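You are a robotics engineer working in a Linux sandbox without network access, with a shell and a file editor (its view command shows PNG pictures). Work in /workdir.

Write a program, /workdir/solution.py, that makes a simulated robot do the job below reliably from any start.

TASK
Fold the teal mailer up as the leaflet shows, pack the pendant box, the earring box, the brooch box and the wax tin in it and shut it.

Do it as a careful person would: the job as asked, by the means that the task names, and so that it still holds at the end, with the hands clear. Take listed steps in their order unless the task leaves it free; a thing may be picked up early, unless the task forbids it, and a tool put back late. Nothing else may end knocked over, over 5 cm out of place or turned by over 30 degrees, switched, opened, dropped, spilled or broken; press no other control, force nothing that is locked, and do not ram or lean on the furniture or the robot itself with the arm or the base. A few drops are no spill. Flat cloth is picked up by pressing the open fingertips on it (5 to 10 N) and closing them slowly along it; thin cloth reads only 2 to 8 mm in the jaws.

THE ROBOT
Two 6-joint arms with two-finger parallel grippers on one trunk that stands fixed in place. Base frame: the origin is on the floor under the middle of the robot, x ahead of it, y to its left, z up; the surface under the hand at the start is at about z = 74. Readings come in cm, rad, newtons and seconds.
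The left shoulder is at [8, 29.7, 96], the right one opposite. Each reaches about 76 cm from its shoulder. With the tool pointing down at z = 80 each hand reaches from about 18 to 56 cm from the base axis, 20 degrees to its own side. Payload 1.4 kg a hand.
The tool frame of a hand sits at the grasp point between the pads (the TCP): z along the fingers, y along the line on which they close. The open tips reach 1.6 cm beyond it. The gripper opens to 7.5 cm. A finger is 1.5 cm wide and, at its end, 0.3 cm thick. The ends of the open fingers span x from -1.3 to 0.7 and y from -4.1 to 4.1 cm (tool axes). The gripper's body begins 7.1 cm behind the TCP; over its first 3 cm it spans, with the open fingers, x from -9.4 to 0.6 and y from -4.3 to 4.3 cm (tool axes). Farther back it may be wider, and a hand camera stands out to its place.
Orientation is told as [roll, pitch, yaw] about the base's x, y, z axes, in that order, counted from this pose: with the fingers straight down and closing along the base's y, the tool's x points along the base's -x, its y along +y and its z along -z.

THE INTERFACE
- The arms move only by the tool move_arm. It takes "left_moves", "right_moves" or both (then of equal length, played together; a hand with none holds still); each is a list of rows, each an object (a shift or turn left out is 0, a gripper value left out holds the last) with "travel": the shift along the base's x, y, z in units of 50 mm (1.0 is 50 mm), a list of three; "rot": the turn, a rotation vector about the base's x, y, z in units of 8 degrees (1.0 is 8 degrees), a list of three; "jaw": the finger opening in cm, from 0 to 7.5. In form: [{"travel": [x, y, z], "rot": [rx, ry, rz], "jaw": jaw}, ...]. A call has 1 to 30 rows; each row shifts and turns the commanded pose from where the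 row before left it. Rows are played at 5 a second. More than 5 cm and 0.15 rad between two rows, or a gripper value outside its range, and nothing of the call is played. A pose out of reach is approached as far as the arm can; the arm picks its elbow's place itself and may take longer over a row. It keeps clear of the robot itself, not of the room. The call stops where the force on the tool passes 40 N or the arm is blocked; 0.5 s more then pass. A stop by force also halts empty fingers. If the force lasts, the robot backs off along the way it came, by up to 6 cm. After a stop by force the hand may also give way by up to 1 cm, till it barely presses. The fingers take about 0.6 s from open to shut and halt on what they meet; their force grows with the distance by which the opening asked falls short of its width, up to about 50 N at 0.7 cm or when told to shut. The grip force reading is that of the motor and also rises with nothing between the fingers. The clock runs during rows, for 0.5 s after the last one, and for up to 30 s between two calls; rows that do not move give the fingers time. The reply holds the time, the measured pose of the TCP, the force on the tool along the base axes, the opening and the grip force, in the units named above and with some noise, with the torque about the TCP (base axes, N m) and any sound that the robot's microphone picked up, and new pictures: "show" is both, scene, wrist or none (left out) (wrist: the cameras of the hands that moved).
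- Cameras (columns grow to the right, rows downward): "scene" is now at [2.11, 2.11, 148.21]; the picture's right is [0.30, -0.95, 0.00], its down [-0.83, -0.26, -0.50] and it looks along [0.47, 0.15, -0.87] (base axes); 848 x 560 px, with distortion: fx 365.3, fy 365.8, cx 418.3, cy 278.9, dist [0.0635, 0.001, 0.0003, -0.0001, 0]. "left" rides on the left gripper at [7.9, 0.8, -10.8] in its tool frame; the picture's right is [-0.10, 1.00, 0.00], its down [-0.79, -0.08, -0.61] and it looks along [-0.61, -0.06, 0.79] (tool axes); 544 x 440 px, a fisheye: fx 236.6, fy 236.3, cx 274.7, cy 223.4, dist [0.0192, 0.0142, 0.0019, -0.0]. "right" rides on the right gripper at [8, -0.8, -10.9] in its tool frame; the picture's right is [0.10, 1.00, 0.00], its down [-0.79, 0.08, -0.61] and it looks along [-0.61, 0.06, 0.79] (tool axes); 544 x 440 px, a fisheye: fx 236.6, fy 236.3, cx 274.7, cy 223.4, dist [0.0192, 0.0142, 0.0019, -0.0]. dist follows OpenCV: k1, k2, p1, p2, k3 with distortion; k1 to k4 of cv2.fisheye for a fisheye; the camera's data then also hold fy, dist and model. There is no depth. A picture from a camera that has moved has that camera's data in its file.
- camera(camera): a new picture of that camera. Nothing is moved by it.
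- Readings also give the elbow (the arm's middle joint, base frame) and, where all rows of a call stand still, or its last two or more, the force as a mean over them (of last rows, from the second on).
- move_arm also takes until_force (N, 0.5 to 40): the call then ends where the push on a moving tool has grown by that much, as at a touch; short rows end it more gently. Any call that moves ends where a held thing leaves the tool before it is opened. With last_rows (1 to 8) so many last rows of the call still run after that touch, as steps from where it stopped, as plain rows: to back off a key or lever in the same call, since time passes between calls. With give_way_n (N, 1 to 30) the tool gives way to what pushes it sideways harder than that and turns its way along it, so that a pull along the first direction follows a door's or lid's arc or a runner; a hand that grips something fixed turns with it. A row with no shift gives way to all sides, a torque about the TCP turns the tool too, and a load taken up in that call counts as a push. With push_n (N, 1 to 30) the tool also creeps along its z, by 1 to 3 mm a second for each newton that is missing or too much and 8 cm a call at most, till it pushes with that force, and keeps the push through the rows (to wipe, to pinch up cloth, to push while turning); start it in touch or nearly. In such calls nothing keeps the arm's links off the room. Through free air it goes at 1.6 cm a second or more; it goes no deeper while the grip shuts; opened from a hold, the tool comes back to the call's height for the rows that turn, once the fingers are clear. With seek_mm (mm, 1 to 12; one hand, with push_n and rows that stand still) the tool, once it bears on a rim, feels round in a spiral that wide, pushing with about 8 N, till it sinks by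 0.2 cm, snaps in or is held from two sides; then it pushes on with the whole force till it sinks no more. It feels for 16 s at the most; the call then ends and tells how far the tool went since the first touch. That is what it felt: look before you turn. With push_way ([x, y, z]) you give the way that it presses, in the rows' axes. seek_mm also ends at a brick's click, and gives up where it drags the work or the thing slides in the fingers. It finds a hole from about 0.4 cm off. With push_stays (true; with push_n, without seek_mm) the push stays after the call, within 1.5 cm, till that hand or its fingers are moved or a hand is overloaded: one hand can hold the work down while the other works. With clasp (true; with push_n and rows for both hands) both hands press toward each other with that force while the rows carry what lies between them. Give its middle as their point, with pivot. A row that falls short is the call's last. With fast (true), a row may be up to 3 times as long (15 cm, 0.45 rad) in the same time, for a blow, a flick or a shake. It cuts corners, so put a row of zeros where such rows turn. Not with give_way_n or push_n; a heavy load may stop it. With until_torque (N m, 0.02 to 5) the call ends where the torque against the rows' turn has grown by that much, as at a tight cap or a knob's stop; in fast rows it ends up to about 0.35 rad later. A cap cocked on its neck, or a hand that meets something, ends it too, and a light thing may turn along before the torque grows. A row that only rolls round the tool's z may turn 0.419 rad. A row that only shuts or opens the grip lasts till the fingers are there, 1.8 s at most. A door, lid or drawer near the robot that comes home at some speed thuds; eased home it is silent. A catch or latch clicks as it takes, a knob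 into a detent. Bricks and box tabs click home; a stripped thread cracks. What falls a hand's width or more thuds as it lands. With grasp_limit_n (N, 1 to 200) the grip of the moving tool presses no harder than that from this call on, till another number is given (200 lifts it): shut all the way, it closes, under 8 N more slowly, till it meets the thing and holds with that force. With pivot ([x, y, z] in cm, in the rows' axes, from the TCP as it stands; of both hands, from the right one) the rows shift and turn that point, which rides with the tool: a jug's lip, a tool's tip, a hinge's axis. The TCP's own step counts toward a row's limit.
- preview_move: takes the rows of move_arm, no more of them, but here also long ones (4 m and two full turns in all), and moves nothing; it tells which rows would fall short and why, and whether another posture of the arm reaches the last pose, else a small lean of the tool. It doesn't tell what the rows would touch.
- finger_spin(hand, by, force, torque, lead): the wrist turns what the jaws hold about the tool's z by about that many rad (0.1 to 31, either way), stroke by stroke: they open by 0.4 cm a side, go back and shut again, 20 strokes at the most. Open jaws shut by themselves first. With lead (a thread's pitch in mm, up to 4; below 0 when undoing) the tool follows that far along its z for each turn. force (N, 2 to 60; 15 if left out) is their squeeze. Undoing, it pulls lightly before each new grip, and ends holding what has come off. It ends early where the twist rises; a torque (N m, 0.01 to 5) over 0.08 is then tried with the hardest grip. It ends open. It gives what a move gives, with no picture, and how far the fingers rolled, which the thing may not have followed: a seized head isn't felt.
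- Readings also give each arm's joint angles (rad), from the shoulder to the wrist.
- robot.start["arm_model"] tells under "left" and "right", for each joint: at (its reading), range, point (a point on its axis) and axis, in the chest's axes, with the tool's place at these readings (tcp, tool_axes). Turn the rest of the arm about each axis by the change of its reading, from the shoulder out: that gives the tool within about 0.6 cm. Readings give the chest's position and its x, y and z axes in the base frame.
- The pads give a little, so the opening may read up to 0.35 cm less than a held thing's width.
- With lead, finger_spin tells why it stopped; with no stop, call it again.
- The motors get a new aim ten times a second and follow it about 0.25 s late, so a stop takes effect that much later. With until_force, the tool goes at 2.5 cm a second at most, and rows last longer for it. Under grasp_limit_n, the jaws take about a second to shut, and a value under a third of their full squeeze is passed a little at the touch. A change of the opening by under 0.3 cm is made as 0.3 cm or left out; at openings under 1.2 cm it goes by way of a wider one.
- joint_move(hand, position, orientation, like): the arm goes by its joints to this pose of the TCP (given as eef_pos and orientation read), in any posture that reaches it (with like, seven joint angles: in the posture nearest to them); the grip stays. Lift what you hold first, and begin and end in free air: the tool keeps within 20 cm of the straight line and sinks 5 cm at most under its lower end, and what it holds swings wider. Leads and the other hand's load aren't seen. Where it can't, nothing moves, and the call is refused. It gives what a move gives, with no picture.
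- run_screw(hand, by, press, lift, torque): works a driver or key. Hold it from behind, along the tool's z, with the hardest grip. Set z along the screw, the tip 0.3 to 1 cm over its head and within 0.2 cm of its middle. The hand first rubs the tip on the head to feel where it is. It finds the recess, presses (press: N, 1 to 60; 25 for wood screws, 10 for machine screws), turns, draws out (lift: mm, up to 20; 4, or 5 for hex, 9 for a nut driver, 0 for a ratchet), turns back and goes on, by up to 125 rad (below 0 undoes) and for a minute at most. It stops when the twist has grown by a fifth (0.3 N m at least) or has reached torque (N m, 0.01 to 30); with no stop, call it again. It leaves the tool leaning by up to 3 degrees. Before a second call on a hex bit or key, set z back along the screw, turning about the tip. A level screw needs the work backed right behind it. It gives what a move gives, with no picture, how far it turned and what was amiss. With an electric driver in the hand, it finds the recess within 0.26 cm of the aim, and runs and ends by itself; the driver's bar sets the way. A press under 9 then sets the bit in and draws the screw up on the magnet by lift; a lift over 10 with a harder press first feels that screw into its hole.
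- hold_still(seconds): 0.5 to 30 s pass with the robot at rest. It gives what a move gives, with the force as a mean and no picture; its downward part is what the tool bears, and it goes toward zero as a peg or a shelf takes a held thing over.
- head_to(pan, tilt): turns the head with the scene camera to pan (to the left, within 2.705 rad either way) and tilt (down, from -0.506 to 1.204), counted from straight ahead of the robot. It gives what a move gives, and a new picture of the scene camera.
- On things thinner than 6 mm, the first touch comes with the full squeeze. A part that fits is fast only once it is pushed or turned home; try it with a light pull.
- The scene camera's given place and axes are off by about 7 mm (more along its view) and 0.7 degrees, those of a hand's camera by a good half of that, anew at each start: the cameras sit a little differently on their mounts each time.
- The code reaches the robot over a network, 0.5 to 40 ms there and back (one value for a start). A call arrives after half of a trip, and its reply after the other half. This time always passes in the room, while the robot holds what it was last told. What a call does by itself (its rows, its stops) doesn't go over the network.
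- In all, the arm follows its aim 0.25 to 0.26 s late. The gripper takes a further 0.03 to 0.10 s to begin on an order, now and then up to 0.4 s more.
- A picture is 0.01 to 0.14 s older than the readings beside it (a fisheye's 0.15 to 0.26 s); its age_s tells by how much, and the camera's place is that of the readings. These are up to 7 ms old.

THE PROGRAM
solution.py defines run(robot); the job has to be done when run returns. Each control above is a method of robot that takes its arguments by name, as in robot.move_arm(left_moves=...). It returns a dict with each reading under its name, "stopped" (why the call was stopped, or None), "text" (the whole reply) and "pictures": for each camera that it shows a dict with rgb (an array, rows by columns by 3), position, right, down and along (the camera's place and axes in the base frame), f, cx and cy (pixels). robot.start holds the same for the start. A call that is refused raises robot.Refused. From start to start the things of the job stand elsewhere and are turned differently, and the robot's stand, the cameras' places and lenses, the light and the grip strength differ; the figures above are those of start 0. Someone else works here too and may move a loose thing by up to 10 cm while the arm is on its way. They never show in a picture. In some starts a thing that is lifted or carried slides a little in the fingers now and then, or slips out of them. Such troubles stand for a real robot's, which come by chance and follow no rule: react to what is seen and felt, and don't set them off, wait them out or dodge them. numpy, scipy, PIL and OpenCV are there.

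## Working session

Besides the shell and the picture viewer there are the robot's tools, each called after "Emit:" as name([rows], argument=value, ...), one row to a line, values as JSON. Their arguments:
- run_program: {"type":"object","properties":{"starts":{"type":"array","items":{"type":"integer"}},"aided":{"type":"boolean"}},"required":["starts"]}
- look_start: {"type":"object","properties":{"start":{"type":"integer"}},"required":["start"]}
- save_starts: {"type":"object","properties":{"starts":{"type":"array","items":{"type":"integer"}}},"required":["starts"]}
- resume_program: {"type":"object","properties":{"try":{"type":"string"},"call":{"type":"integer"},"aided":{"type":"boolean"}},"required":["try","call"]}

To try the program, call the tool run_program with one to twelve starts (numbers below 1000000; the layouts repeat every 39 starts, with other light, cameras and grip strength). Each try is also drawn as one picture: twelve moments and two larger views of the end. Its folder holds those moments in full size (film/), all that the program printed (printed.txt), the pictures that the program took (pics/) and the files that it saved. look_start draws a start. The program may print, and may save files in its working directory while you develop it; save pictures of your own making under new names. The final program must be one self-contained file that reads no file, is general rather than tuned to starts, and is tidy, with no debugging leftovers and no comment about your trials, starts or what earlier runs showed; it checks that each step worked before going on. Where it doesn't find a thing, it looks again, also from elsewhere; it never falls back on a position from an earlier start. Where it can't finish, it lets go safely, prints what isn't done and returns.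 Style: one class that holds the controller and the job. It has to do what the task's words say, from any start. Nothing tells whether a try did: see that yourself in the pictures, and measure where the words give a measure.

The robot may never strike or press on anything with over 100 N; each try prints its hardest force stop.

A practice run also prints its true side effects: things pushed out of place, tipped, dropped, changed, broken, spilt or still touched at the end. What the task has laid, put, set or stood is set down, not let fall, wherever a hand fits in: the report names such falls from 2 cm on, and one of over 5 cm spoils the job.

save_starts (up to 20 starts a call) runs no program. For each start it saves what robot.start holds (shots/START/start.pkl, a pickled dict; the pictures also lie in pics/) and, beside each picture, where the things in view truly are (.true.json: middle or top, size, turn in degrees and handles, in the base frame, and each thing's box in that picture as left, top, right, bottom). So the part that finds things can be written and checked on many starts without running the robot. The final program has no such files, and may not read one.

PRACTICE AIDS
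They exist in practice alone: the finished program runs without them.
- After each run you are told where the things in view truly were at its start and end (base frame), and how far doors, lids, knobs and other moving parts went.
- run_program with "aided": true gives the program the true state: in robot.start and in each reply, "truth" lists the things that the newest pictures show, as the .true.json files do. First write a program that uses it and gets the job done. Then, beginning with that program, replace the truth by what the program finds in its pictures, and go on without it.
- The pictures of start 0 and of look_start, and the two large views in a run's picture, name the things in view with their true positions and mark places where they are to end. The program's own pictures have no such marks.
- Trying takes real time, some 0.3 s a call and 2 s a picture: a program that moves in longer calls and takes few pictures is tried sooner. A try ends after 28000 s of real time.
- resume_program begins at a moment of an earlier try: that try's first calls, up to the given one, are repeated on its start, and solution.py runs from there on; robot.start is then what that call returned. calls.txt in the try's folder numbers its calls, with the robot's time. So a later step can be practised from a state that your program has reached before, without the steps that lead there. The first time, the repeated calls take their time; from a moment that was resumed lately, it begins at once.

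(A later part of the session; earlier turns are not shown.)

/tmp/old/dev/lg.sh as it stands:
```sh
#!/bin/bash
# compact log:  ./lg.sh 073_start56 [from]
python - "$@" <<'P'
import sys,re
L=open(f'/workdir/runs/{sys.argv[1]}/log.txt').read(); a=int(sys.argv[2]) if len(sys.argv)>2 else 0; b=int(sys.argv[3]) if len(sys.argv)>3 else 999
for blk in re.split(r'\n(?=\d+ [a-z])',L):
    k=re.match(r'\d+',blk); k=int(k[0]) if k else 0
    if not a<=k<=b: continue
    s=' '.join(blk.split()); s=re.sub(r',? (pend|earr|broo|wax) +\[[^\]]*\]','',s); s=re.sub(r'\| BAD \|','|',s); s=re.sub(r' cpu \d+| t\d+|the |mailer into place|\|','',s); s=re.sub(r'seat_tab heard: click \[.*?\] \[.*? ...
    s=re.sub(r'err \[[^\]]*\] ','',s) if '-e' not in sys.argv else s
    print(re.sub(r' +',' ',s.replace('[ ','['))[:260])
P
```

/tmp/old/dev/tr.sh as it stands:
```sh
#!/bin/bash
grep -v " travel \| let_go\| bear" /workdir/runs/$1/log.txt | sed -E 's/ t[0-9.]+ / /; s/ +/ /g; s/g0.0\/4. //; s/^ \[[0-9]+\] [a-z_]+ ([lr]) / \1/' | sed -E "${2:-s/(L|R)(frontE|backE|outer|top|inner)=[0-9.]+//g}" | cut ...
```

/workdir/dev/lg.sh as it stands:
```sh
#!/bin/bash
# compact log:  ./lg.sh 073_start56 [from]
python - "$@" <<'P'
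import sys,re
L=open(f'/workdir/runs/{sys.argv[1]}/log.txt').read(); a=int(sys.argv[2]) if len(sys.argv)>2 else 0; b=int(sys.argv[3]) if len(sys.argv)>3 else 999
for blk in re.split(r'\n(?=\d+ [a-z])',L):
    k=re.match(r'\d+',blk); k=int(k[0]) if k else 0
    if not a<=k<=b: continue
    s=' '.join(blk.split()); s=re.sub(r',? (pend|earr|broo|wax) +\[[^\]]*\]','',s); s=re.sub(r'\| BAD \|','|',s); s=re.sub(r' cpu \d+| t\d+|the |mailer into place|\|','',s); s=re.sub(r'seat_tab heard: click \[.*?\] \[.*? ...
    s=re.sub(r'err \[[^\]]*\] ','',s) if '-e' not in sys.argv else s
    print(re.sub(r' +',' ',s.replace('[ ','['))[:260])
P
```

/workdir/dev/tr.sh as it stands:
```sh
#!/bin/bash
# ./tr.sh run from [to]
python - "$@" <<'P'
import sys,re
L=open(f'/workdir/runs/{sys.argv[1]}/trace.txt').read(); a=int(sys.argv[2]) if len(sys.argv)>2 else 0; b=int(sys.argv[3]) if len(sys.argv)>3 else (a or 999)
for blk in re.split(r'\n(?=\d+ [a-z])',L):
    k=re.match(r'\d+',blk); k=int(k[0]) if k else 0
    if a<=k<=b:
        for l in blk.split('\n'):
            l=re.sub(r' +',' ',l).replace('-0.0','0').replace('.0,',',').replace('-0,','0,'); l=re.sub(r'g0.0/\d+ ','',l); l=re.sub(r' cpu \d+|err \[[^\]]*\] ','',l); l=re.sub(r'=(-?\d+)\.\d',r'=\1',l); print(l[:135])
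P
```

```bash
cd /workdir/dev; cat p9_main.py; ./lg.sh 103_start154 | tail -22
```

```text
    # ---- the job ----

    def first_steps(self):
        """The steps that raise the back and the front wall."""
        angles, lifter = self.angles, max(SIDE, key=self.lid_room(self.place).get)
        if angles['back'] < 12:
            lifter = self.prised or lifter
            prised = angles[f'{lifter} wing'] > 8 and self.tries['prise up a wing'] > self.tries['lift the lid']
            yield 'prise up a wing', prised, 8, lambda: self.prise(lifter)
        start = max(0, angles['back'] - 14)
        yield 'lift the lid', angles['back'] > 30, 5, lambda: self.raise_back(lifter, start, 86, 44)
        yield 'raise the back wall', angles['back'] > 62, 4, lambda: self.raise_back(lifter, start, 154, 78)
        upright = 62 if self.tries['raise the front wall'] > 2 or self.tries['fold the left back ear in'] else 74
        yield 'raise the front wall', angles['front'] > upright, 6, lambda: self.raise_front('left')

    def steps(self):
        """The steps in their order: what is to be done, whether it is, how often it may be tried, and how."""
        angles = self.angles
        if not self.packed:
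            yield 'find the things', len(self.things) == len(THINGS), 6, self.search
            room = self.elbow_room()
            astray = [name for name, spot in self.things.items() if not (self.inside(spot) or self.is_ready(name, spot, room))]
            move = next((move for name in astray for move in self.ways_aside(name)), None)
            yield 'lay the things ready', move is None, 16, lambda: self.set_aside(*move)
        if angles['front'] < 60:
            yield 'push the mailer into place', self.lies_well(), 60, self.shove
        if not any(angles[f'{hand} outer'] > 27 for hand in SIDE):
            yield from self.first_steps()
        if angles['lid'] < 25:
            yield 'draw the mailer into place', self.lies_well(), 25, self.drag
        if all(angles[f'{hand} outer'] < 22 or self.stands(hand) for hand in SIDE):
            for hand, wall in product(SIDE, ('back', 'front')):
                ear = f'{hand} {wall} ear'
                enough = 74 if self.tries[f'fold the {ear} in'] < 3 else 68
                yield f'fold the {ear} in', self.stands(hand) or angles[ear] > enough, 7, lambda: self.fold_ear(hand, wall)
        for hand in self.prised, OTHER[self.prised]:    # once the back wall is upright, the bent wing is in its side's way
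            lift, crease, roll = f'lift the {hand} wall', f'crease the {hand} wall', f'roll the {hand} wall in'
            bent = angles[f'{hand} top'] + angles[f'{hand} inner'] > 40
            yield lift, angles[f'{hand} outer'] > (18 if bent else 27), 4, lambda: self.lift_side(hand)
            yield crease, self.stands(hand) or bent and self.tries[crease] > self.tries[roll], 6, lambda: self.crease_side(hand)
            yield roll, self.stands(hand), 5, lambda: self.roll_side(hand)
            yield f'press the {hand} tab home', hand in self.pressed, 4, lambda: self.press_ridge(hand)
        self.boxed, angles['front'], angles['back'] = True, 90, 90
        if not self.packed:
            for name in SLOTS:
                yield f'pack the {name}', self.inside(self.things[name]), 5, lambda: self.pack(name)
            self.packed = True
        if angles['lid'] < 25:
            for hand in SIDE:
                yield f'fold the {hand} wing in', angles[f'{hand} wing'] > 75, 5, lambda: self.fold_wing(hand)
            yield 'bend the tuck flap', angles['tuck'] > 35, 4, lambda: self.bend_tuck('left')
        yield 'shut the lid', angles['lid'] > 65, 4, lambda: self.close_lid('left')
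        yield 'press the lid down', angles['back'] + angles['lid'] > 177, 4, lambda: self.press_lid('left')

    def withdraw(self):
        """Puts back what is still carried, lets go and parks the hands."""
        hands = [self.mover, OTHER[self.mover]]
        for _ in range(4):
            try:
                if self.load:
                    self.travel(*self.load, 7)
                    self.load = None
                for hand in hands:
                    self.park(hand)
                return
            except Trouble:
                hands.reverse()
        raise Trouble('the hands cannot get clear')

    def set_up(self):
        """Finds the flat mailer, the flaws of the arms and the cameras, and the free part of the table."""
        for pan, tilt in ((0, 1.05), (0, 1.05), (0.25, 0.95), (-0.25, 0.95)):
            self.reading = self.robot.head_to(pan=pan, tilt=tilt)
            self.withdraw()
            if self.calibrate():
                self.survey(self.snap())
                return self.look()
        raise Trouble('it is not in sight')

    def attempt(self, what, action):
        """Tries a step once, and looks at what has come of it."""
        self.round = self.tries[what]
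        self.tries[what] += 1
        try:
            action()
        except Trouble as trouble:
            print(f'While trying to {what}: {trouble}.')
        self.withdraw()
        self.look()

    def run(self):
        what = 'find the flat mailer'
        try:
            if self.table is None:
                self.set_up()
            while step := next((step for step in self.steps() if not step[1]), None):
                what, _, limit, action = step
                if self.tries[what] >= limit:
                    raise Trouble(f'{limit} tries have failed')
                self.attempt(what, action)
        except Trouble as trouble:
            print(f'Not done: {what}, and all that follows it ({trouble}).')
            with suppress(Trouble):
                self.withdraw()
        else:
            print('The mailer is folded, packed and shut.')


def run(robot):
    Job(robot).run()
[54] P[44.4 -8.2 1.8] fit 0.007
1 lay things ready wrist earring box was [57.4 -26.7 13.1] got [57.5 -26.7 13.9] true [57.9 -26.1 -166.9] [70] P[44.4 -8.2 1.7] fit 0.010
2 lay things ready #1 wrist wax tin was [72.9 12.8 51.2] got [72.5 13.1 5. ] true [71.9 13.8 -34.9] [85] P[44.4 -8.2 1.7] fit 0.010
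3 lay things ready #2 wrist pendant box was [57.3 12.6 127.6] got [57.3 12.9 129. ] true [56.5 13.1 -50.9] [100] P[44.4 -8.2 1.8] fit 0.010
4 lay things ready #3 wrist brooch box was [51.2 -36.6 19.4] got [51.1 -36.8 20.9] true [52.1 -36.2 20.1] [115] P[44.4 -8.2 1.7] fit 0.011
5 push [122] P[42.6 -1.1 4.1] fit 0.009
6 prise up a wing [136] P[42.7 -1. 4.2] Lwing=14? fit 0.010
7 lift lid [150] P[42.7 -1.1 3.8] back=43? fit 0.015
8 raise back wall [165] P[42.6 -1. 4. ] back=79? fit 0.015
9 raise front wall [194] P[43.1 -0.8 4.1] front=79? back=69? fit 0.019
10 draw [203] P[42.5 -0.1 0.5] fit 0.020
11 fold left back ear in [224] P[42.5 -0.1 0.4] LbackE=80? fit 0.020
12 fold left front ear in [245] P[42.4 -0.1 0.4] front=76? LfrontE=81 fit 0.020
13 fold right back ear in [266] P[42.5 -0.1 0.4] back=73? RbackE=80? fit 0.022
14 fold right front ear in [287] P[42.5 -0.1 0.4] RfrontE=80 fit 0.020
15 lift left wall [311] P[42.6 -0.3 1. ] Louter=48 fit 0.024
16 crease left wall [343] P[42.6 -0.2 0.8] Louter=36 Ltop=58 fit 0.024
17 roll left wall in [395] click [402] P[42.3 -0.3 0.3] front=88? back=87? LfrontE=89 LbackE=90? RbackE=76 Louter=90 Ltop=80 Linner=99 Lwing=8 BAD Ltop 94/80, Linner 91/99 fit 0.021
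18 press left tab home [410] P[42.3 -0.3 0.3] Ltop=94 Linner=85 BAD Linner 90/85 fit 0.021
19 lift right wall [434] P[42.4 -0.2 0.4] RfrontE=84 RbackE=84 Router=48 Rtop=4 BAD Rinner 7/1 fit 0.023
20 crease right wall [454] crease_side right hand out of reach, approached as far as arm can: row 7 (row 7: arm would meet other arm; short by 0.5 cm and 0.0 rad) [-0.4, 0.1, 7.1] [-0.3, -1.4, 0.7] TROUBLE a move was cut short (out of reach) crease_side:1193 >
```

```bash
cd /workdir/dev; tail -12 ../runs/103_start154/log.txt; echo; tail -22 ../runs/103_start123/log.txt; echo; grep -n -A4 'crease the left' ../runs/103_start130/log.txt
```

```text
   [434] t750 P[42.4 -0.2  0.4] err [ 0.5  0.2 -0.1] | RfrontE=84 RbackE=84 Router=48 Rtop=4 | BAD Rinner 7/1, pend [ 1.4 -0.1 -0.6], earr [-0.9 -0.   0.9], broo [-0.8  0.4 -1.9], wax  [1.5 0.4 0. ] | fit 0.023 cpu 4
20 crease the right wall
  [454] crease_side right hand out of reach, approached as far as the arm can: row 7 (row 7: the arm would meet the other arm; short by 0.5 cm and 0.0 rad) [-0.4, 0.1, 7.1] [-0.3, -1.4, 0.7]
  TROUBLE a move was cut short (out of reach) crease_side:1193 > follow:487 > play:1709
  [457] travel right hand out of reach, approached as far as the arm can: row 1 (row 1: the arm would meet the other arm; short by 2.0 cm and 0.0 rad) [-0.5, 0.3, 7.3] [-1.6, -3.5, 10.4]
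  [458] let_go left hand out of reach, approached as far as the arm can: row 2 (row 2: the arm would meet the other arm; short by 0.5 cm and 0.017 rad) [0.2, 1.5, 2.0] [-1.0, -3.6, 9.5]
  [459] travel right hand out of reach, approached as far as the arm can: row 1 (row 1: the arm would meet the other arm; short by 2.4 cm and 0.0 rad) [-0.2, 2.2, 2.7] [-0.9, -4.1, 10.7]
  [460] travel left hand out of reach, approached as far as the arm can: row 2 (row 2: the arm would meet the other arm; short by 1.3 cm and 0.0 rad) [1.2, 0.7, -1.0] [-0.9, -4.1, 10.2]
  [461] travel left hand out of reach, approached as far as the arm can: row 1 (row 1: the arm would meet the other arm; short by 2.2 cm and 0.0 rad) [-1.7, 0.5, -1.4] [0.2, -2.9, 9.6]
  [462] travel right hand out of reach, approached as far as the arm can: row 2 (row 2: the arm would meet the other arm; short by 1.6 cm and 0.0 rad) [0.0, 0.3, -0.8] [-1.3, -2.8, 1.4]
  [463] travel left hand out of reach, approached as far as the arm can: row 2 (row 2: the arm would meet the other arm; short by 0.8 cm and 0.0 rad) [-0.5, -0.2, -1.1] [-1.1, 0.3, 0.6]
  [464] travel right hand out of reach, approached as far as the arm can: row 2 (row 2: the arm would meet the other arm; short by 1.7 cm and 0.0 rad) [-0.6, -0.3, -0.4] [-0.5, -0.3, -1.2]

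24 fold the left back ear in #1
   [605] t972 P[41.3 -0.  -0.4] err [0.3 0.  0.1] | LfrontE=68 LbackE=86 | BAD Rtop 93/84, earr [ 0.6 -0.3  1.4] | fit 0.023 cpu 8
25 fold the left front ear in #2
   [625] t1015 P[40.7  0.2 -1.7] err [0.3 0.1 0.2] | LfrontE=85 RbackE=90? | BAD Rtop 93/84, Rinner 90/95 | fit 0.020 cpu 9
26 press the right tab home
   [633] t1037 P[40.7  0.2 -1.7] err [0.3 0.1 0.2] | Rtop=94 Rinner=85 | BAD Rinner 90/85 | fit 0.020 cpu 4
27 lift the left wall
  [642] lift_side stopped in row 5 (left hand): the force on the tool passed its limit at 40 N (the readings are from after the stop); the commanded pose is now the mea [-0.5, 2.2, 1.3] [-0.1, 0.6, -0.1]
  TROUBLE a move was cut short (stopped in row 5 (left hand): the force on the tool passed its limit at 40 N (the readin lift_side:1159 > stroke:491 > follow:487
   [650] t1064 P[40.8 -0.2 -0.7] err [0.2 0.1 0.2] |  | fit 0.021 cpu 4
28 lift the left wall #1
   [674] t1104 P[41.1 -0.6 -0.9] err [0.3 0.1 0.1] | Louter=48 | BAD Linner 8/1 | fit 0.021 cpu 4
29 crease the left wall
  [694] crease_side left hand out of reach, approached as far as the arm can: row 7 (row 7: the arm would meet the other arm; short by 0.4 cm and 0.0 rad) [0.4, 0.3, -0.1] [-1.4, 0.8, 6.6]
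  TROUBLE a move was cut short (out of reach) crease_side:1193 > follow:487 > play:1709
  [697] travel left hand out of reach, approached as far as the arm can: row 1 (row 1: the arm would meet the other arm; short by 2.0 cm and 0.0 rad) [0.6, 1.7, 11.3] [-0.8, 0.2, 6.8]
  [698] let_go right hand out of reach, approached as far as the arm can: row 2 (row 2: the arm would meet the other arm; short by 0.6 cm and 0.017 rad) [2.1, 1.5, 10.9] [0.9, -1.1, 0.3]
  [699] travel left hand out of reach, approached as far as the arm can: row 1 (row 1: the arm would meet the other arm; short by 2.5 cm and 0.0 rad) [1.1, 0.9, 11.5] [1.0, -0.3, 1.9]
  [700] travel right hand out of reach, approached as far as the arm can: row 2 (row 2: the arm would meet the other arm; short by 2.3 cm and 0.0 rad) [1.6, 0.5, 11.5] [0.9, 0.8, -1.6]
  [701] travel right hand out of reach, approached as far as the arm can: row 1 (row 1: the arm would meet the other arm; short by 1.9 cm and 0.0 rad) [1.0, 1.3, 11.4] [-0.7, -0.6, 0.3]
  [702] travel left hand out of reach, approached as far as the arm can: row 2 (row 2: the arm would meet the other arm; short by 2.4 cm and 0.0 rad) [1.0, -0.4, -0.6] [-0.4, -0.7, -0.6]
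  [703] travel right hand out of reach, approached as far as the arm can: row 2 (row 2: the arm would meet the other arm; short by 1.1 cm and 0.0 rad) [0.4, -0.8, -0.7] [1.2, -0.5, -1.5]

51:23 crease the left wall
52-  [461] crease_side left hand out of reach, approached as far as the arm can: row 6 (row 6: the arm would meet the other arm; short by 0.3 cm and 0.0 rad) [0.5, 1.3, -0.2] [-0.2, -0.3, 6.0]
53-  TROUBLE a move was cut short (out of reach) crease_side:1193 > follow:487 > play:1709
54-   [470] t817 P[41.9  0.6 -1.7] err [0.2 0.1 0.1] | RfrontE=92? Louter=34 Ltop=57 | BAD Ltop 25/57, Rtop 98/92, Linner 34/1 | fit 0.027 cpu 11
55-24 roll the left wall in
```

```bash
cd /workdir/dev; ./tr.sh 103_start154 20; ./tr.sh 103_start130 $(grep -m1 'crease the left' ../runs/103_start130/log.txt | cut -d' ' -f1); sed -n 150,175p p2_arm.py
```

```text
20 crease the right wall
 436 travel l -1.4,8.3,3.5 e-0.1,-0.2,0.0 g3.5/0 F0,0,1 RfrontE=84 RbackE=84
 438 hold_s l -1.6,8.4,3.2 e-0.2,-0.1,-0.2 g0.9/28 F1,-1,8 
 440 travel r -0.9,17.3,10.1 e0.2,0.1,0.0 g4.0/0 F0,0,1 o -1.6,8.4,3.2 F0,-1,8 
 442 crease r -0.9,12.6,4.0 e0.1,0,0.1 g4.0/0 F0,0,1 o -1.6,8.4,3.2 F0,0,7 
 444 crease r -0.9,12.6,3.9 e0.2,0,0.0 g2.0/0 F1,1,-1 o -1.6,8.4,3.3 F1,0,7 
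 446 crease r -0.8,12,4.0 e0.2,-1.1,0.7 g0.3/28 F-3,-6,13 o -1.6,8.5,3.2 F0,1,7 Router=50 Rtop=18 Rinner=-0
 448 crease r -0.7,13.5,2.6 e0.3,-0.2,0.2 g0.2/27 F0,-3,3 o -1.6,8.5,3.2 F1,0,8 RfrontE=80 RbackE=80 Router=22 Rtop=70 Rinner=2
 450 crease r -0.8,13.8,1.7 e0.3,-0.2,0.3 g0.2/26 F-2,-3,6 o -1.6,8.5,3.2 F0,0,5 Router=13 Rtop=95 Rinner=6
 452 crease r -0.7,13.8,1.4 e0.3,-0.2,0.3 g0.2/27 F-2,-2,7 o -1.6,8.5,3.2 F0,-1,6 Router=9 Rtop=100 Rinner=8
 [454] crease_side right hand out of reach, approached as far as the arm can: row 7 (row 7: the arm would meet the other arm; short by 
 455 crease r -0.7,13,3.4 e0,0,0.0 g0.2/27 F0,-1,1 o -1.6,8.5,3.2 F0,0,7 Router=31 Rtop=86 Rinner=2
 TROUBLE a move was cut short (out of reach) crease_side:1193 > follow:487 > play:1709
 456 let_go r -0.5,14.1,4.7 e0.2,1.1,1.3 g7.4/0 F-2,-5,12 o -1.6,8.5,3.2 F0,-1,7 
 [457] travel right hand out of reach, approached as far as the arm can: row 1 (row 1: the arm would meet the other arm; short by 2.0 c
 [458] let_go left hand out of reach, approached as far as the arm can: row 2 (row 2: the arm would meet the other arm; short by 0.5 cm
 458 let_go l -2.2,9,2.7 e0,0,0 g7.4/0 F0,2,2 
 [459] travel right hand out of reach, approached as far as the arm can: row 1 (row 1: the arm would meet the other arm; short by 2.4 c
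 [460] travel left hand out of reach, approached as far as the arm can: row 2 (row 2: the arm would meet the other arm; short by 1.3 cm
 [461] travel left hand out of reach, approached as far as the arm can: row 1 (row 1: the arm would meet the other arm; short by 2.2 cm
 [462] travel right hand out of reach, approached as far as the arm can: row 2 (row 2: the arm would meet the other arm; short by 1.6 c
 [463] travel left hand out of reach, approached as far as the arm can: row 2 (row 2: the arm would meet the other arm; short by 0.8 cm
 [464] travel right hand out of reach, approached as far as the arm can: row 2 (row 2: the arm would meet the other arm; short by 1.7 c

23 crease the left wall
 443 travel r -1.2,8.3,3.6 e0.1,-0.2,0.2 g3.5/0 F-2,-2,1 LfrontE=84 LbackE=84
 445 hold_s r -1.2,8.4,3.5 e0.1,-0.1,0.1 g0.9/39 F2,0,9 41.6 0.7 0.0
 447 travel l -1.2,17.4,10.0 e-0.1,0,0.1 g4.0/0 F0,0,0 o -1.2,8.4,3.5 F0,1,8 
 449 crease l -1.3,12.7,3.9 e-0.2,0,0.1 g4.0/0 F-1,0,1 o -1.2,8.4,3.5 F1,1,7 
 451 crease l -1.2,12.7,3.9 e-0.2,0,0.1 g1.5/0 F0,-1,-0 o -1.2,8.4,3.5 F1,0,7 
 453 crease l -1.2,13,3.4 e-0.1,-0.1,0.1 g0.2/30 F-1,3,4 o -1.2,8.4,3.5 F0,0,9 Louter=40 Ltop=27
 455 crease l -1.1,13.5,2.6 e-0.1,-0.1,0.2 g0.2/30 F-1,3,5 o -1.2,8.4,3.5 F-1,1,7 LfrontE=79 LbackE=81 Louter=29 Ltop=63
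 457 crease l -1.1,13.9,1.6 e-0.1,-0.1,0.2 g0.2/30 F-2,4,8 o -1.2,8.4,3.5 F-1,1,8 LfrontE=77 Louter=17 Ltop=92 Linner=5
 459 crease l -1.2,14,1.4 e-0.1,-0.1,0.4 g0.2/30 F-2,3,8 o -1.2,8.4,3.5 F0,0,7 Louter=14 Ltop=97 Linner=7
 [461] crease_side left hand out of reach, approached as far as the arm can: row 6 (row 6: the arm would meet the other arm; short by 0
 462 crease l -1.2,13.1,3.3 e0,-0.1,0.0 g0.2/30 F0,1,-0 o -1.2,8.5,3.5 F0,0,6 LfrontE=79 Louter=34 Ltop=83 Linner=2
 TROUBLE a move was cut short (out of reach) crease_side:1193 > follow:487 > play:1709
 463 let_go l -0.6,13.6,4.2 e0.6,0.4,0.9 g7.4/0 F1,2,10 o -1.2,8.5,3.5 F0,0,7 
 465 let_go r -1.2,8.5,3.4 e0.1,0,-0.1 g7.5/0 F0,0,-0 40.9 0.8 -2.0
 [470] t817 P[41.9 0.6 -1.7] | RfrontE=92? Louter=34 Ltop=57 | BAD Ltop 25/57, Rtop 98/92, Linner 34/1 | fit 0.027
            begin, end = tcp + rot @ TIP, goal + axes @ TIP
            count = int(max(1, np.ceil(np.linalg.norm(end - begin) / step - 0.01),
                            np.ceil(np.linalg.norm(turn) / 0.12 + np.linalg.norm((force - push)[:3]) / 4)))
            for k in np.arange(1, count + 1) / count:
                now = spin(turn * k) @ rot
                q, spare = self.inverse(hand, begin + (end - begin) * k - now @ TIP, now, q)
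                if spare < 0:
                    raise Trouble(f'the {hand} hand cannot reach {np.round(end)}')
                path.append((q, jaw, push + (force - push) * k))
            tcp, rot, push = goal, axes, force
        return path

    def swing(self, hand, start, goal, height, jaw):
        """A path by the joints from one set of angles to another, with the fingertips kept that far over the table."""
        fine = [self.forward(hand, start + (goal - start) * k)[:2] for k in np.linspace(0, 1, 11)]
        count = 1 + int(10 * max(max(np.linalg.norm(b[0] - a[0]) / 3.5, np.linalg.norm(turn_between(a[1], b[1])) / 0.135)
                                 for a, b in zip(fine, fine[1:])))
        path = []
        for k in np.arange(1, count + 1) / count:
            q = start + (goal - start) * k
            tcp, rot = self.true_pose(hand, q)
            sag = TABLE + height - (tcp + rot @ TIP)[2]
            if sag > 0.3:
                raised, spare = self.inverse(hand, tcp + [0, 0, sag], rot, q)
                q = raised if spare > 0 else q
            path.append((q, jaw, FREE))
```

```bash
cd /tmp; rm -rf old; mkdir old; tar xzf /workdir/bak/dev_093.tgz -C old; grep -n -A24 'def crease_side' old/dev/p6_fold.py; cd /workdir/dev; for r in 117 121 133; do ./tr.sh 103_start$r $(grep 'crease the' ../runs/103_start$r/log.txt | tail -1 | cut -d' ' -f1) | tail -7; done
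```

```text
151:    def crease_side(self, hand):
152-        """Breaks the crease at the outer wall's top, which the narrow strip beside it would otherwise leave straight."""
153-        def clamped(outer, inner, jaw=0, spare=0.35, force=0):
154-            along = np.array([0, cos(outer), sin(outer)])
155-            point = [-1.5, 8.83, 0.15] + 5.31 * along + spare * np.array([0, cos(inner), sin(inner)])
156-            return point, lean(90 - inner, 28), jaw, -force * along
157-
158-        finger, outer = np.array([0.7, 0, 1.6]), self.angles[f'{hand} outer']
159-        inner = outer + self.angles[f'{hand} top'] + self.angles[f'{hand} inner']
160-        self.hold_for_side(hand)
161-        self.reach(hand, *clamped(outer, inner, 4, 7.5)[:3], 11, finger)
162-        self.stroke(hand, [clamped(outer, (outer + inner) / 2, 4)], 1.0, finger)
163-        self.stroke(hand, [clamped(outer, outer + 3)] * 2, 1, finger, grasp_limit_n=30)
164-        for stage in ((36, 70), (25, 95), (14, 115)):
165-            self.stroke(hand, [clamped(*stage, force=1.5)], 0.5, finger)
166-        self.wait(5)
167-        self.stroke(hand, [clamped(30, 115), clamped(45, 115), clamped(58, 112)], 0.5, finger)
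168-        self.wait(2)
169-        self.stroke(hand, [clamped(45, 103), clamped(33, 95), clamped(33, 95, 2.5), clamped(33, 95, 2.5), clamped(33, 97, 2.5, 7.5)],
170-                    1.0, finger, grasp_limit_n=200)
171-        self.angles.update({f'{hand} outer': 36, f'{hand} top': 48, f'{hand} inner': 10})
172-
173-    def roll_side(self, hand):
174-        """One finger stands the outer wall up and backs it, while the other rolls the inner wall in until its tab clicks."""
175-        def backed(outer, out, gap, force, reach=4.3, down=0, jaw=None):
 508 crease r -1.4,13.9,2.0 e-0.3,0.2,-0.4 g0.3/29 F-4,-3,3 o -1.2,8.4,3.6 F0,0,8 Router=19 Rtop=72 Rinner=2 41.6 0.1 -2.0
 510 crease r -1.4,14.2,1.2 e-0.3,0.2,-0.3 g0.2/29 F-4,-4,6 o -1.2,8.4,3.6 F0,0,6 Router=9 Rtop=97 Rinner=6
 512 crease r -1.4,14.2,0.8 e-0.4,0.1,-0.3 g0.2/29 F-2,-3,6 o -1.2,8.4,3.6 F1,0,7 Router=5 Rtop=102 Rinner=8
 515 crease r -1.4,12.1,4.5 e-0.3,0.8,-0.4 g0.2/29 F-1,-2,0 o -1.2,8.4,3.6 F0,0,7 Router=51 Rtop=67 Rinner=1
 518 crease r -1.6,11.9,10.0 e-0.5,0.4,-0.7 g2.5/0 F1,0,-2 o -1.2,8.4,3.6 F0,0,6 Router=28 Rtop=59
 520 let_go l -1,8.3,3.7 e0.3,-0.2,0.2 g7.5/0 F-1,0,0 41.2 -0.1 -2.0
 [525] t950 P[41.4 -0.2 -1.1] | Router=28 Rtop=60 | fit 0.030
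 431 crease r -1.1,13.4,2.7 e0,-0.2,0.3 g0.3/33 F-2,-4,6 o -1.6,8.4,3.1 F-2,-2,8 RfrontE=80 RbackE=79 Router=26 Rtop=69 Rinner=-1
 433 crease r -1.1,13.8,1.8 e0,-0.2,0.4 g0.3/32 F-2,-2,6 o -1.6,8.4,3.1 F-1,0,6 Router=15 Rtop=98 Rinner=1
 435 crease r -1.1,13.8,1.4 e0,-0.2,0.4 g0.3/32 F-1,-2,5 o -1.6,8.4,3.1 F0,0,6 Router=10 Rtop=104
 438 crease r -1,11.8,4.9 e0,0.4,0.1 g0.2/31 F-1,-2,1 o -1.6,8.4,3.1 F0,0,7 RfrontE=85 RbackE=85 Router=53 Rtop=65
 441 crease r -1,11.9,10.6 e0,0.3,-0.2 g2.5/0 F0,-1,-2 o -1.6,8.5,3.1 F1,-1,7 RfrontE=80 Router=31 Rtop=60
 443 let_go l -1.5,8.4,3.2 e-0.2,-0.1,-0.2 g7.5/0 F0,0,-2 40.7 -0.2 2.0
 [448] t776 P[40.3 -0. 2.3] | RfrontE=80 RbackE=80 Router=31 Rtop=61 | BAD Linner 93/86 | fit 0.017
 406 crease l -1,13.5,2.4 e0.1,-0.2,0.1 g0.3/32 F-3,3,5 o -1.4,8.5,3.2 F-1,1,7 LfrontE=79 LbackE=80 Louter=28 Ltop=70 Linner=-4
 408 crease l -1,13.8,1.7 e0.1,-0.2,0.2 g0.3/31 F-2,2,6 o -1.4,8.5,3.2 F0,2,7 Louter=17 Ltop=98 Linner=-1
 410 crease l -1,13.9,1.3 e0.1,-0.2,0.2 g0.3/30 F-1,4,4 o -1.4,8.5,3.2 F1,1,7 Louter=12 Ltop=104 Linner=1
 413 crease l -1,11.4,4.9 e0.1,0.1,0.1 g0.2/29 F0,0,-1 o -1.4,8.5,3.2 F0,0,6 LfrontE=85 LbackE=86 Louter=58 Ltop=60
 416 crease l -1.1,11.6,10.6 e-0.1,0,-0.2 g2.5/0 F1,0,-0 o -1.4,8.5,3.2 F0,0,7 LfrontE=81 Louter=35
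 418 let_go r -1.3,8.6,3.4 e0,0.1,-0.1 g7.5/0 F0,1,1 42.4 1.7 0.0
 [423] t741 P[41.5 0.9 -1.5] | LfrontE=81 Louter=34 Ltop=61 | BAD Linner 6/1, pend [ 1.2 0.2 -0.9], wax [1.2 0.4 0. ] | fit 0.025
```

```bash
cd /workdir/dev; for r in 117 123; do ./lg.sh 103_start$r | sed -n '/raise front wall/,$p' | cut -c1-260; echo; done
```

```text
10 raise front wall [185] P[41.5 0.1 -2.8] front=80? back=69? fit 0.023
11 fold left back ear in [206] P[41.5 0.1 -2.7] back=72? lid=1? tuck=3? LbackE=81? fit 0.028
12 fold left front ear in [215] sweep stopped in row 19 (left hand): force on tool passed its limit at 44 N (readings are from after stop); commanded pose is now me [2.6, -0.2, -0.6] [0.2, -0.2, 3.2] TROUBLE a move was cut short (stopped in row 19 (left hand):
13 fold left front ear in #1 [243] P[42.3 -0.9 -3.6] front=75? tuck=0? LfrontE=87 fit 0.031
14 fold right back ear in [264] P[42.3 -0.9 -3.7] RbackE=77 Lwing=14? fit 0.032
15 fold right front ear in [285] P[42.3 -0.9 -3.7] back=75? RfrontE=81 fit 0.030
16 lift left wall [309] P[41.9 -1.2 -4.3] Louter=49 BAD Linner 9/1 fit 0.034
17 draw [318] P[41.8 -0. -0.7] Lwing=17 BAD Linner 8/1 fit 0.031
18 crease left wall [350] P[41.9 0. -1. ] Louter=37 Ltop=58 fit 0.031
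19 roll left wall in [406] click [413] P[41.6 -0.7 -2.4] front=87? back=89? LfrontE=89 LbackE=90? RbackE=73 Louter=90 Ltop=81 Linner=98 BAD Ltop 90/81, Linner 90/98 fit 0.028
20 fold right back ear in #1 [433] P[41.2 -1.4 -2.7] RfrontE=65 RbackE=88 BAD Ltop 90/81, Linner 90/98 fit 0.027
21 fold right front ear in #1 [453] P[40.8 -2. -3.2] RfrontE=88 BAD Ltop 92/80, Linner 90/99 fit 0.025
22 draw #1 [462] P[41.6 -0.1 -1. ] BAD Ltop 92/80, Linner 90/99 fit 0.028
23 press left tab home [470] P[41.6 -0.1 -1. ] Ltop=94 Linner=85 fit 0.027
24 lift right wall [494] P[41.9 0.1 -1.8] Router=47 BAD Rinner 7/1 fit 0.028
25 crease right wall [525] P[41.4 -0.2 -1.1] Router=28 Rtop=60 fit 0.030
26 roll right wall in [544] click [560] P[41.3 -0.5 -1.6] LfrontE=85? Router=90 Ltop=91 Rtop=83 Linner=88 Rinner=96 BAD Ltop 96/91, Rtop 92/83 fit 0.030
27 press right tab home [568] P[41.3 -0.5 -1.7] LfrontE=87? Rtop=94 Rinner=85 BAD Ltop 99/91, Rinner 91/85 fit 0.030
28 pack pendant box wrist pendant box was [53.5 33.3 94.8] got [53.2 33.3 93.8] true [53.7 32.9 94.6] [584] P[41.6 -0.7 -3.4] BAD Ltop 99/91, Rinner 91/85 fit 0.040
29 pack earring box wrist earring box was [48.2 -31. 89.4] got [47.7 -30.9 90.7] true [47.6 -30.9 -90.4] [600] P[41.4 -1.2 -1.4] BAD Ltop 99/91, Rinner 91/85 fit 0.040
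30 pack brooch box wrist brooch box was [38.2 -31.3 89.9] got [37.8 -31.2 90.9] true [37.7 -31.1 89.6] [616] P[41.4 -1.2 -1.4] BAD Ltop 99/91, Rinner 91/85 fit 0.039
31 pack wax tin wrist wax tin was [45.7 35.5 177.7] got [45.6 35.5 11.4] true [46. 35.2 90.6] [632] P[41.4 -1.2 -1.4] BAD Ltop 99/91, Rinner 91/85 fit 0.039
32 fold left wing in [670] P[41.5 -1.4 -3. ] Lwing=84 BAD Ltop 99/91, Rinner 91/85 fit 0.041
33 fold right wing in [708] P[41.1 -1.1 -5.2] front=90? lid=9 Rwing=20 BAD Ltop 99/92, Rinner 91/85 fit 0.046
34 draw #2 [717] P[41.5 -0. -0.6] BAD Ltop 99/92, Rinner 91/85 fit 0.041
35 fold right wing in #1 [755] P[41.4 -0.4 -1.3] lid=4? Rwing=84 BAD Ltop 99/90, Rinner 91/85 fit 0.041
36 bend tuck flap [780] P[41.5 -0.3 -1.9] tuck=47 BAD Ltop 99/90, Rinner 91/85 fit 0.040
37 shut lid [833] P[40.8 -0. -1.5] lid=91 tuck=88 Lwing=89 Rwing=89 BAD Ltop 99/90, Rinner 91/85 fit 0.071

10 raise front wall [201] P[41. -0.4 -4.9] front=81? back=69? fit 0.021
11 draw [210] P[42.1 0.1 0.1] fit 0.025
12 fold left back ear in [231] P[42.1 0.1 0.1] back=72? LbackE=81? fit 0.027
13 fold left front ear in [240] sweep stopped in row 20 (left hand): force on tool passed its limit at 44 N (readings are from after stop); commanded pose is now me [0.0, 0.2, 0.8] [-0.7, -0.2, 2.6] TROUBLE a move was cut short (stopped in row 20 (left hand): 
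14 fold left front ear in #1 [268] P[42.8 -0.5 -1.1] front=74? LfrontE=84 fit 0.028
15 fold right back ear in [289] P[42.8 -0.5 -1.1] RbackE=78? fit 0.028
16 fold right front ear in [310] P[42.8 -0.5 -1.1] front=78? lid=0? RfrontE=79 fit 0.028
17 lift right wall [329] let_go left hand out of reach, approached as far as arm can: row 1 (row 1: arm can't take that pose from this posture; short by 0.0 cm and 0.07 rad) [0.2, 0.0, -0.5] [-0.8, 0.1, 0.3] [334] P[43.8 -0.4 -2. ] front=75? Router=47 fit 0.02
18 draw #1 [343] P[42.8 -0.1 0.1] BAD Rinner 8/1 fit 0.020
19 crease right wall [375] P[43. -0.6 0.1] LfrontE=81 Router=33 Rtop=59 BAD Rinner 7/1 fit 0.024
20 roll right wall in [400] seat_tab stopped in row 7 (right hand): held thing left tool; commanded pose is now measured one [-0.3, 0.9, 3.2] [-0.5, -0.4, -0.1] [465] P[44. 1.5 0.4] front=65? LfrontE=84 Router=51 Rtop=15 Rwing=38? fit 0.024
21 draw #2 [474] P[41.8 0.4 1. ] fit 0.023
22 crease right wall #1 [506] P[42.1 0.1 1.2] Router=39 Rtop=55 fit 0.025
23 roll right wall in #1 [531] seat_tab stopped in row 4 (right hand): held thing left tool; commanded pose is now measured one [-0.9, 0.5, 1.2] [0.2, 0.1, -1.5] [578] click [585] P[41.7 0.1 1.4] front=88? back=85? LfrontE=76 RfrontE=89 LbackE=66 RbackE=87? Ro
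24 fold left back ear in #1 [605] P[41.3 -0. -0.4] LfrontE=68 LbackE=86 BAD Rtop 93/84 fit 0.023
25 fold left front ear in #2 [625] P[40.7 0.2 -1.7] LfrontE=85 RbackE=90? BAD Rtop 93/84, Rinner 90/95 fit 0.020
26 press right tab home [633] P[40.7 0.2 -1.7] Rtop=94 Rinner=85 BAD Rinner 90/85 fit 0.020
27 lift left wall [642] lift_side stopped in row 5 (left hand): force on tool passed its limit at 40 N (readings are from after stop); commanded pose is now mea [-0.5, 2.2, 1.3] [-0.1, 0.6, -0.1] TROUBLE a move was cut short (stopped in row 5 (left hand): forc
28 lift left wall #1 [674] P[41.1 -0.6 -0.9] Louter=48 BAD Linner 8/1 fit 0.021
29 crease left wall [694] crease_side left hand out of reach, approached as far as arm can: row 7 (row 7: arm would meet other arm; short by 0.4 cm and 0.0 rad) [0.4, 0.3, -0.1] [-1.4, 0.8, 6.6] TROUBLE a move was cut short (out of reach) crease_side:1193 > fo
```

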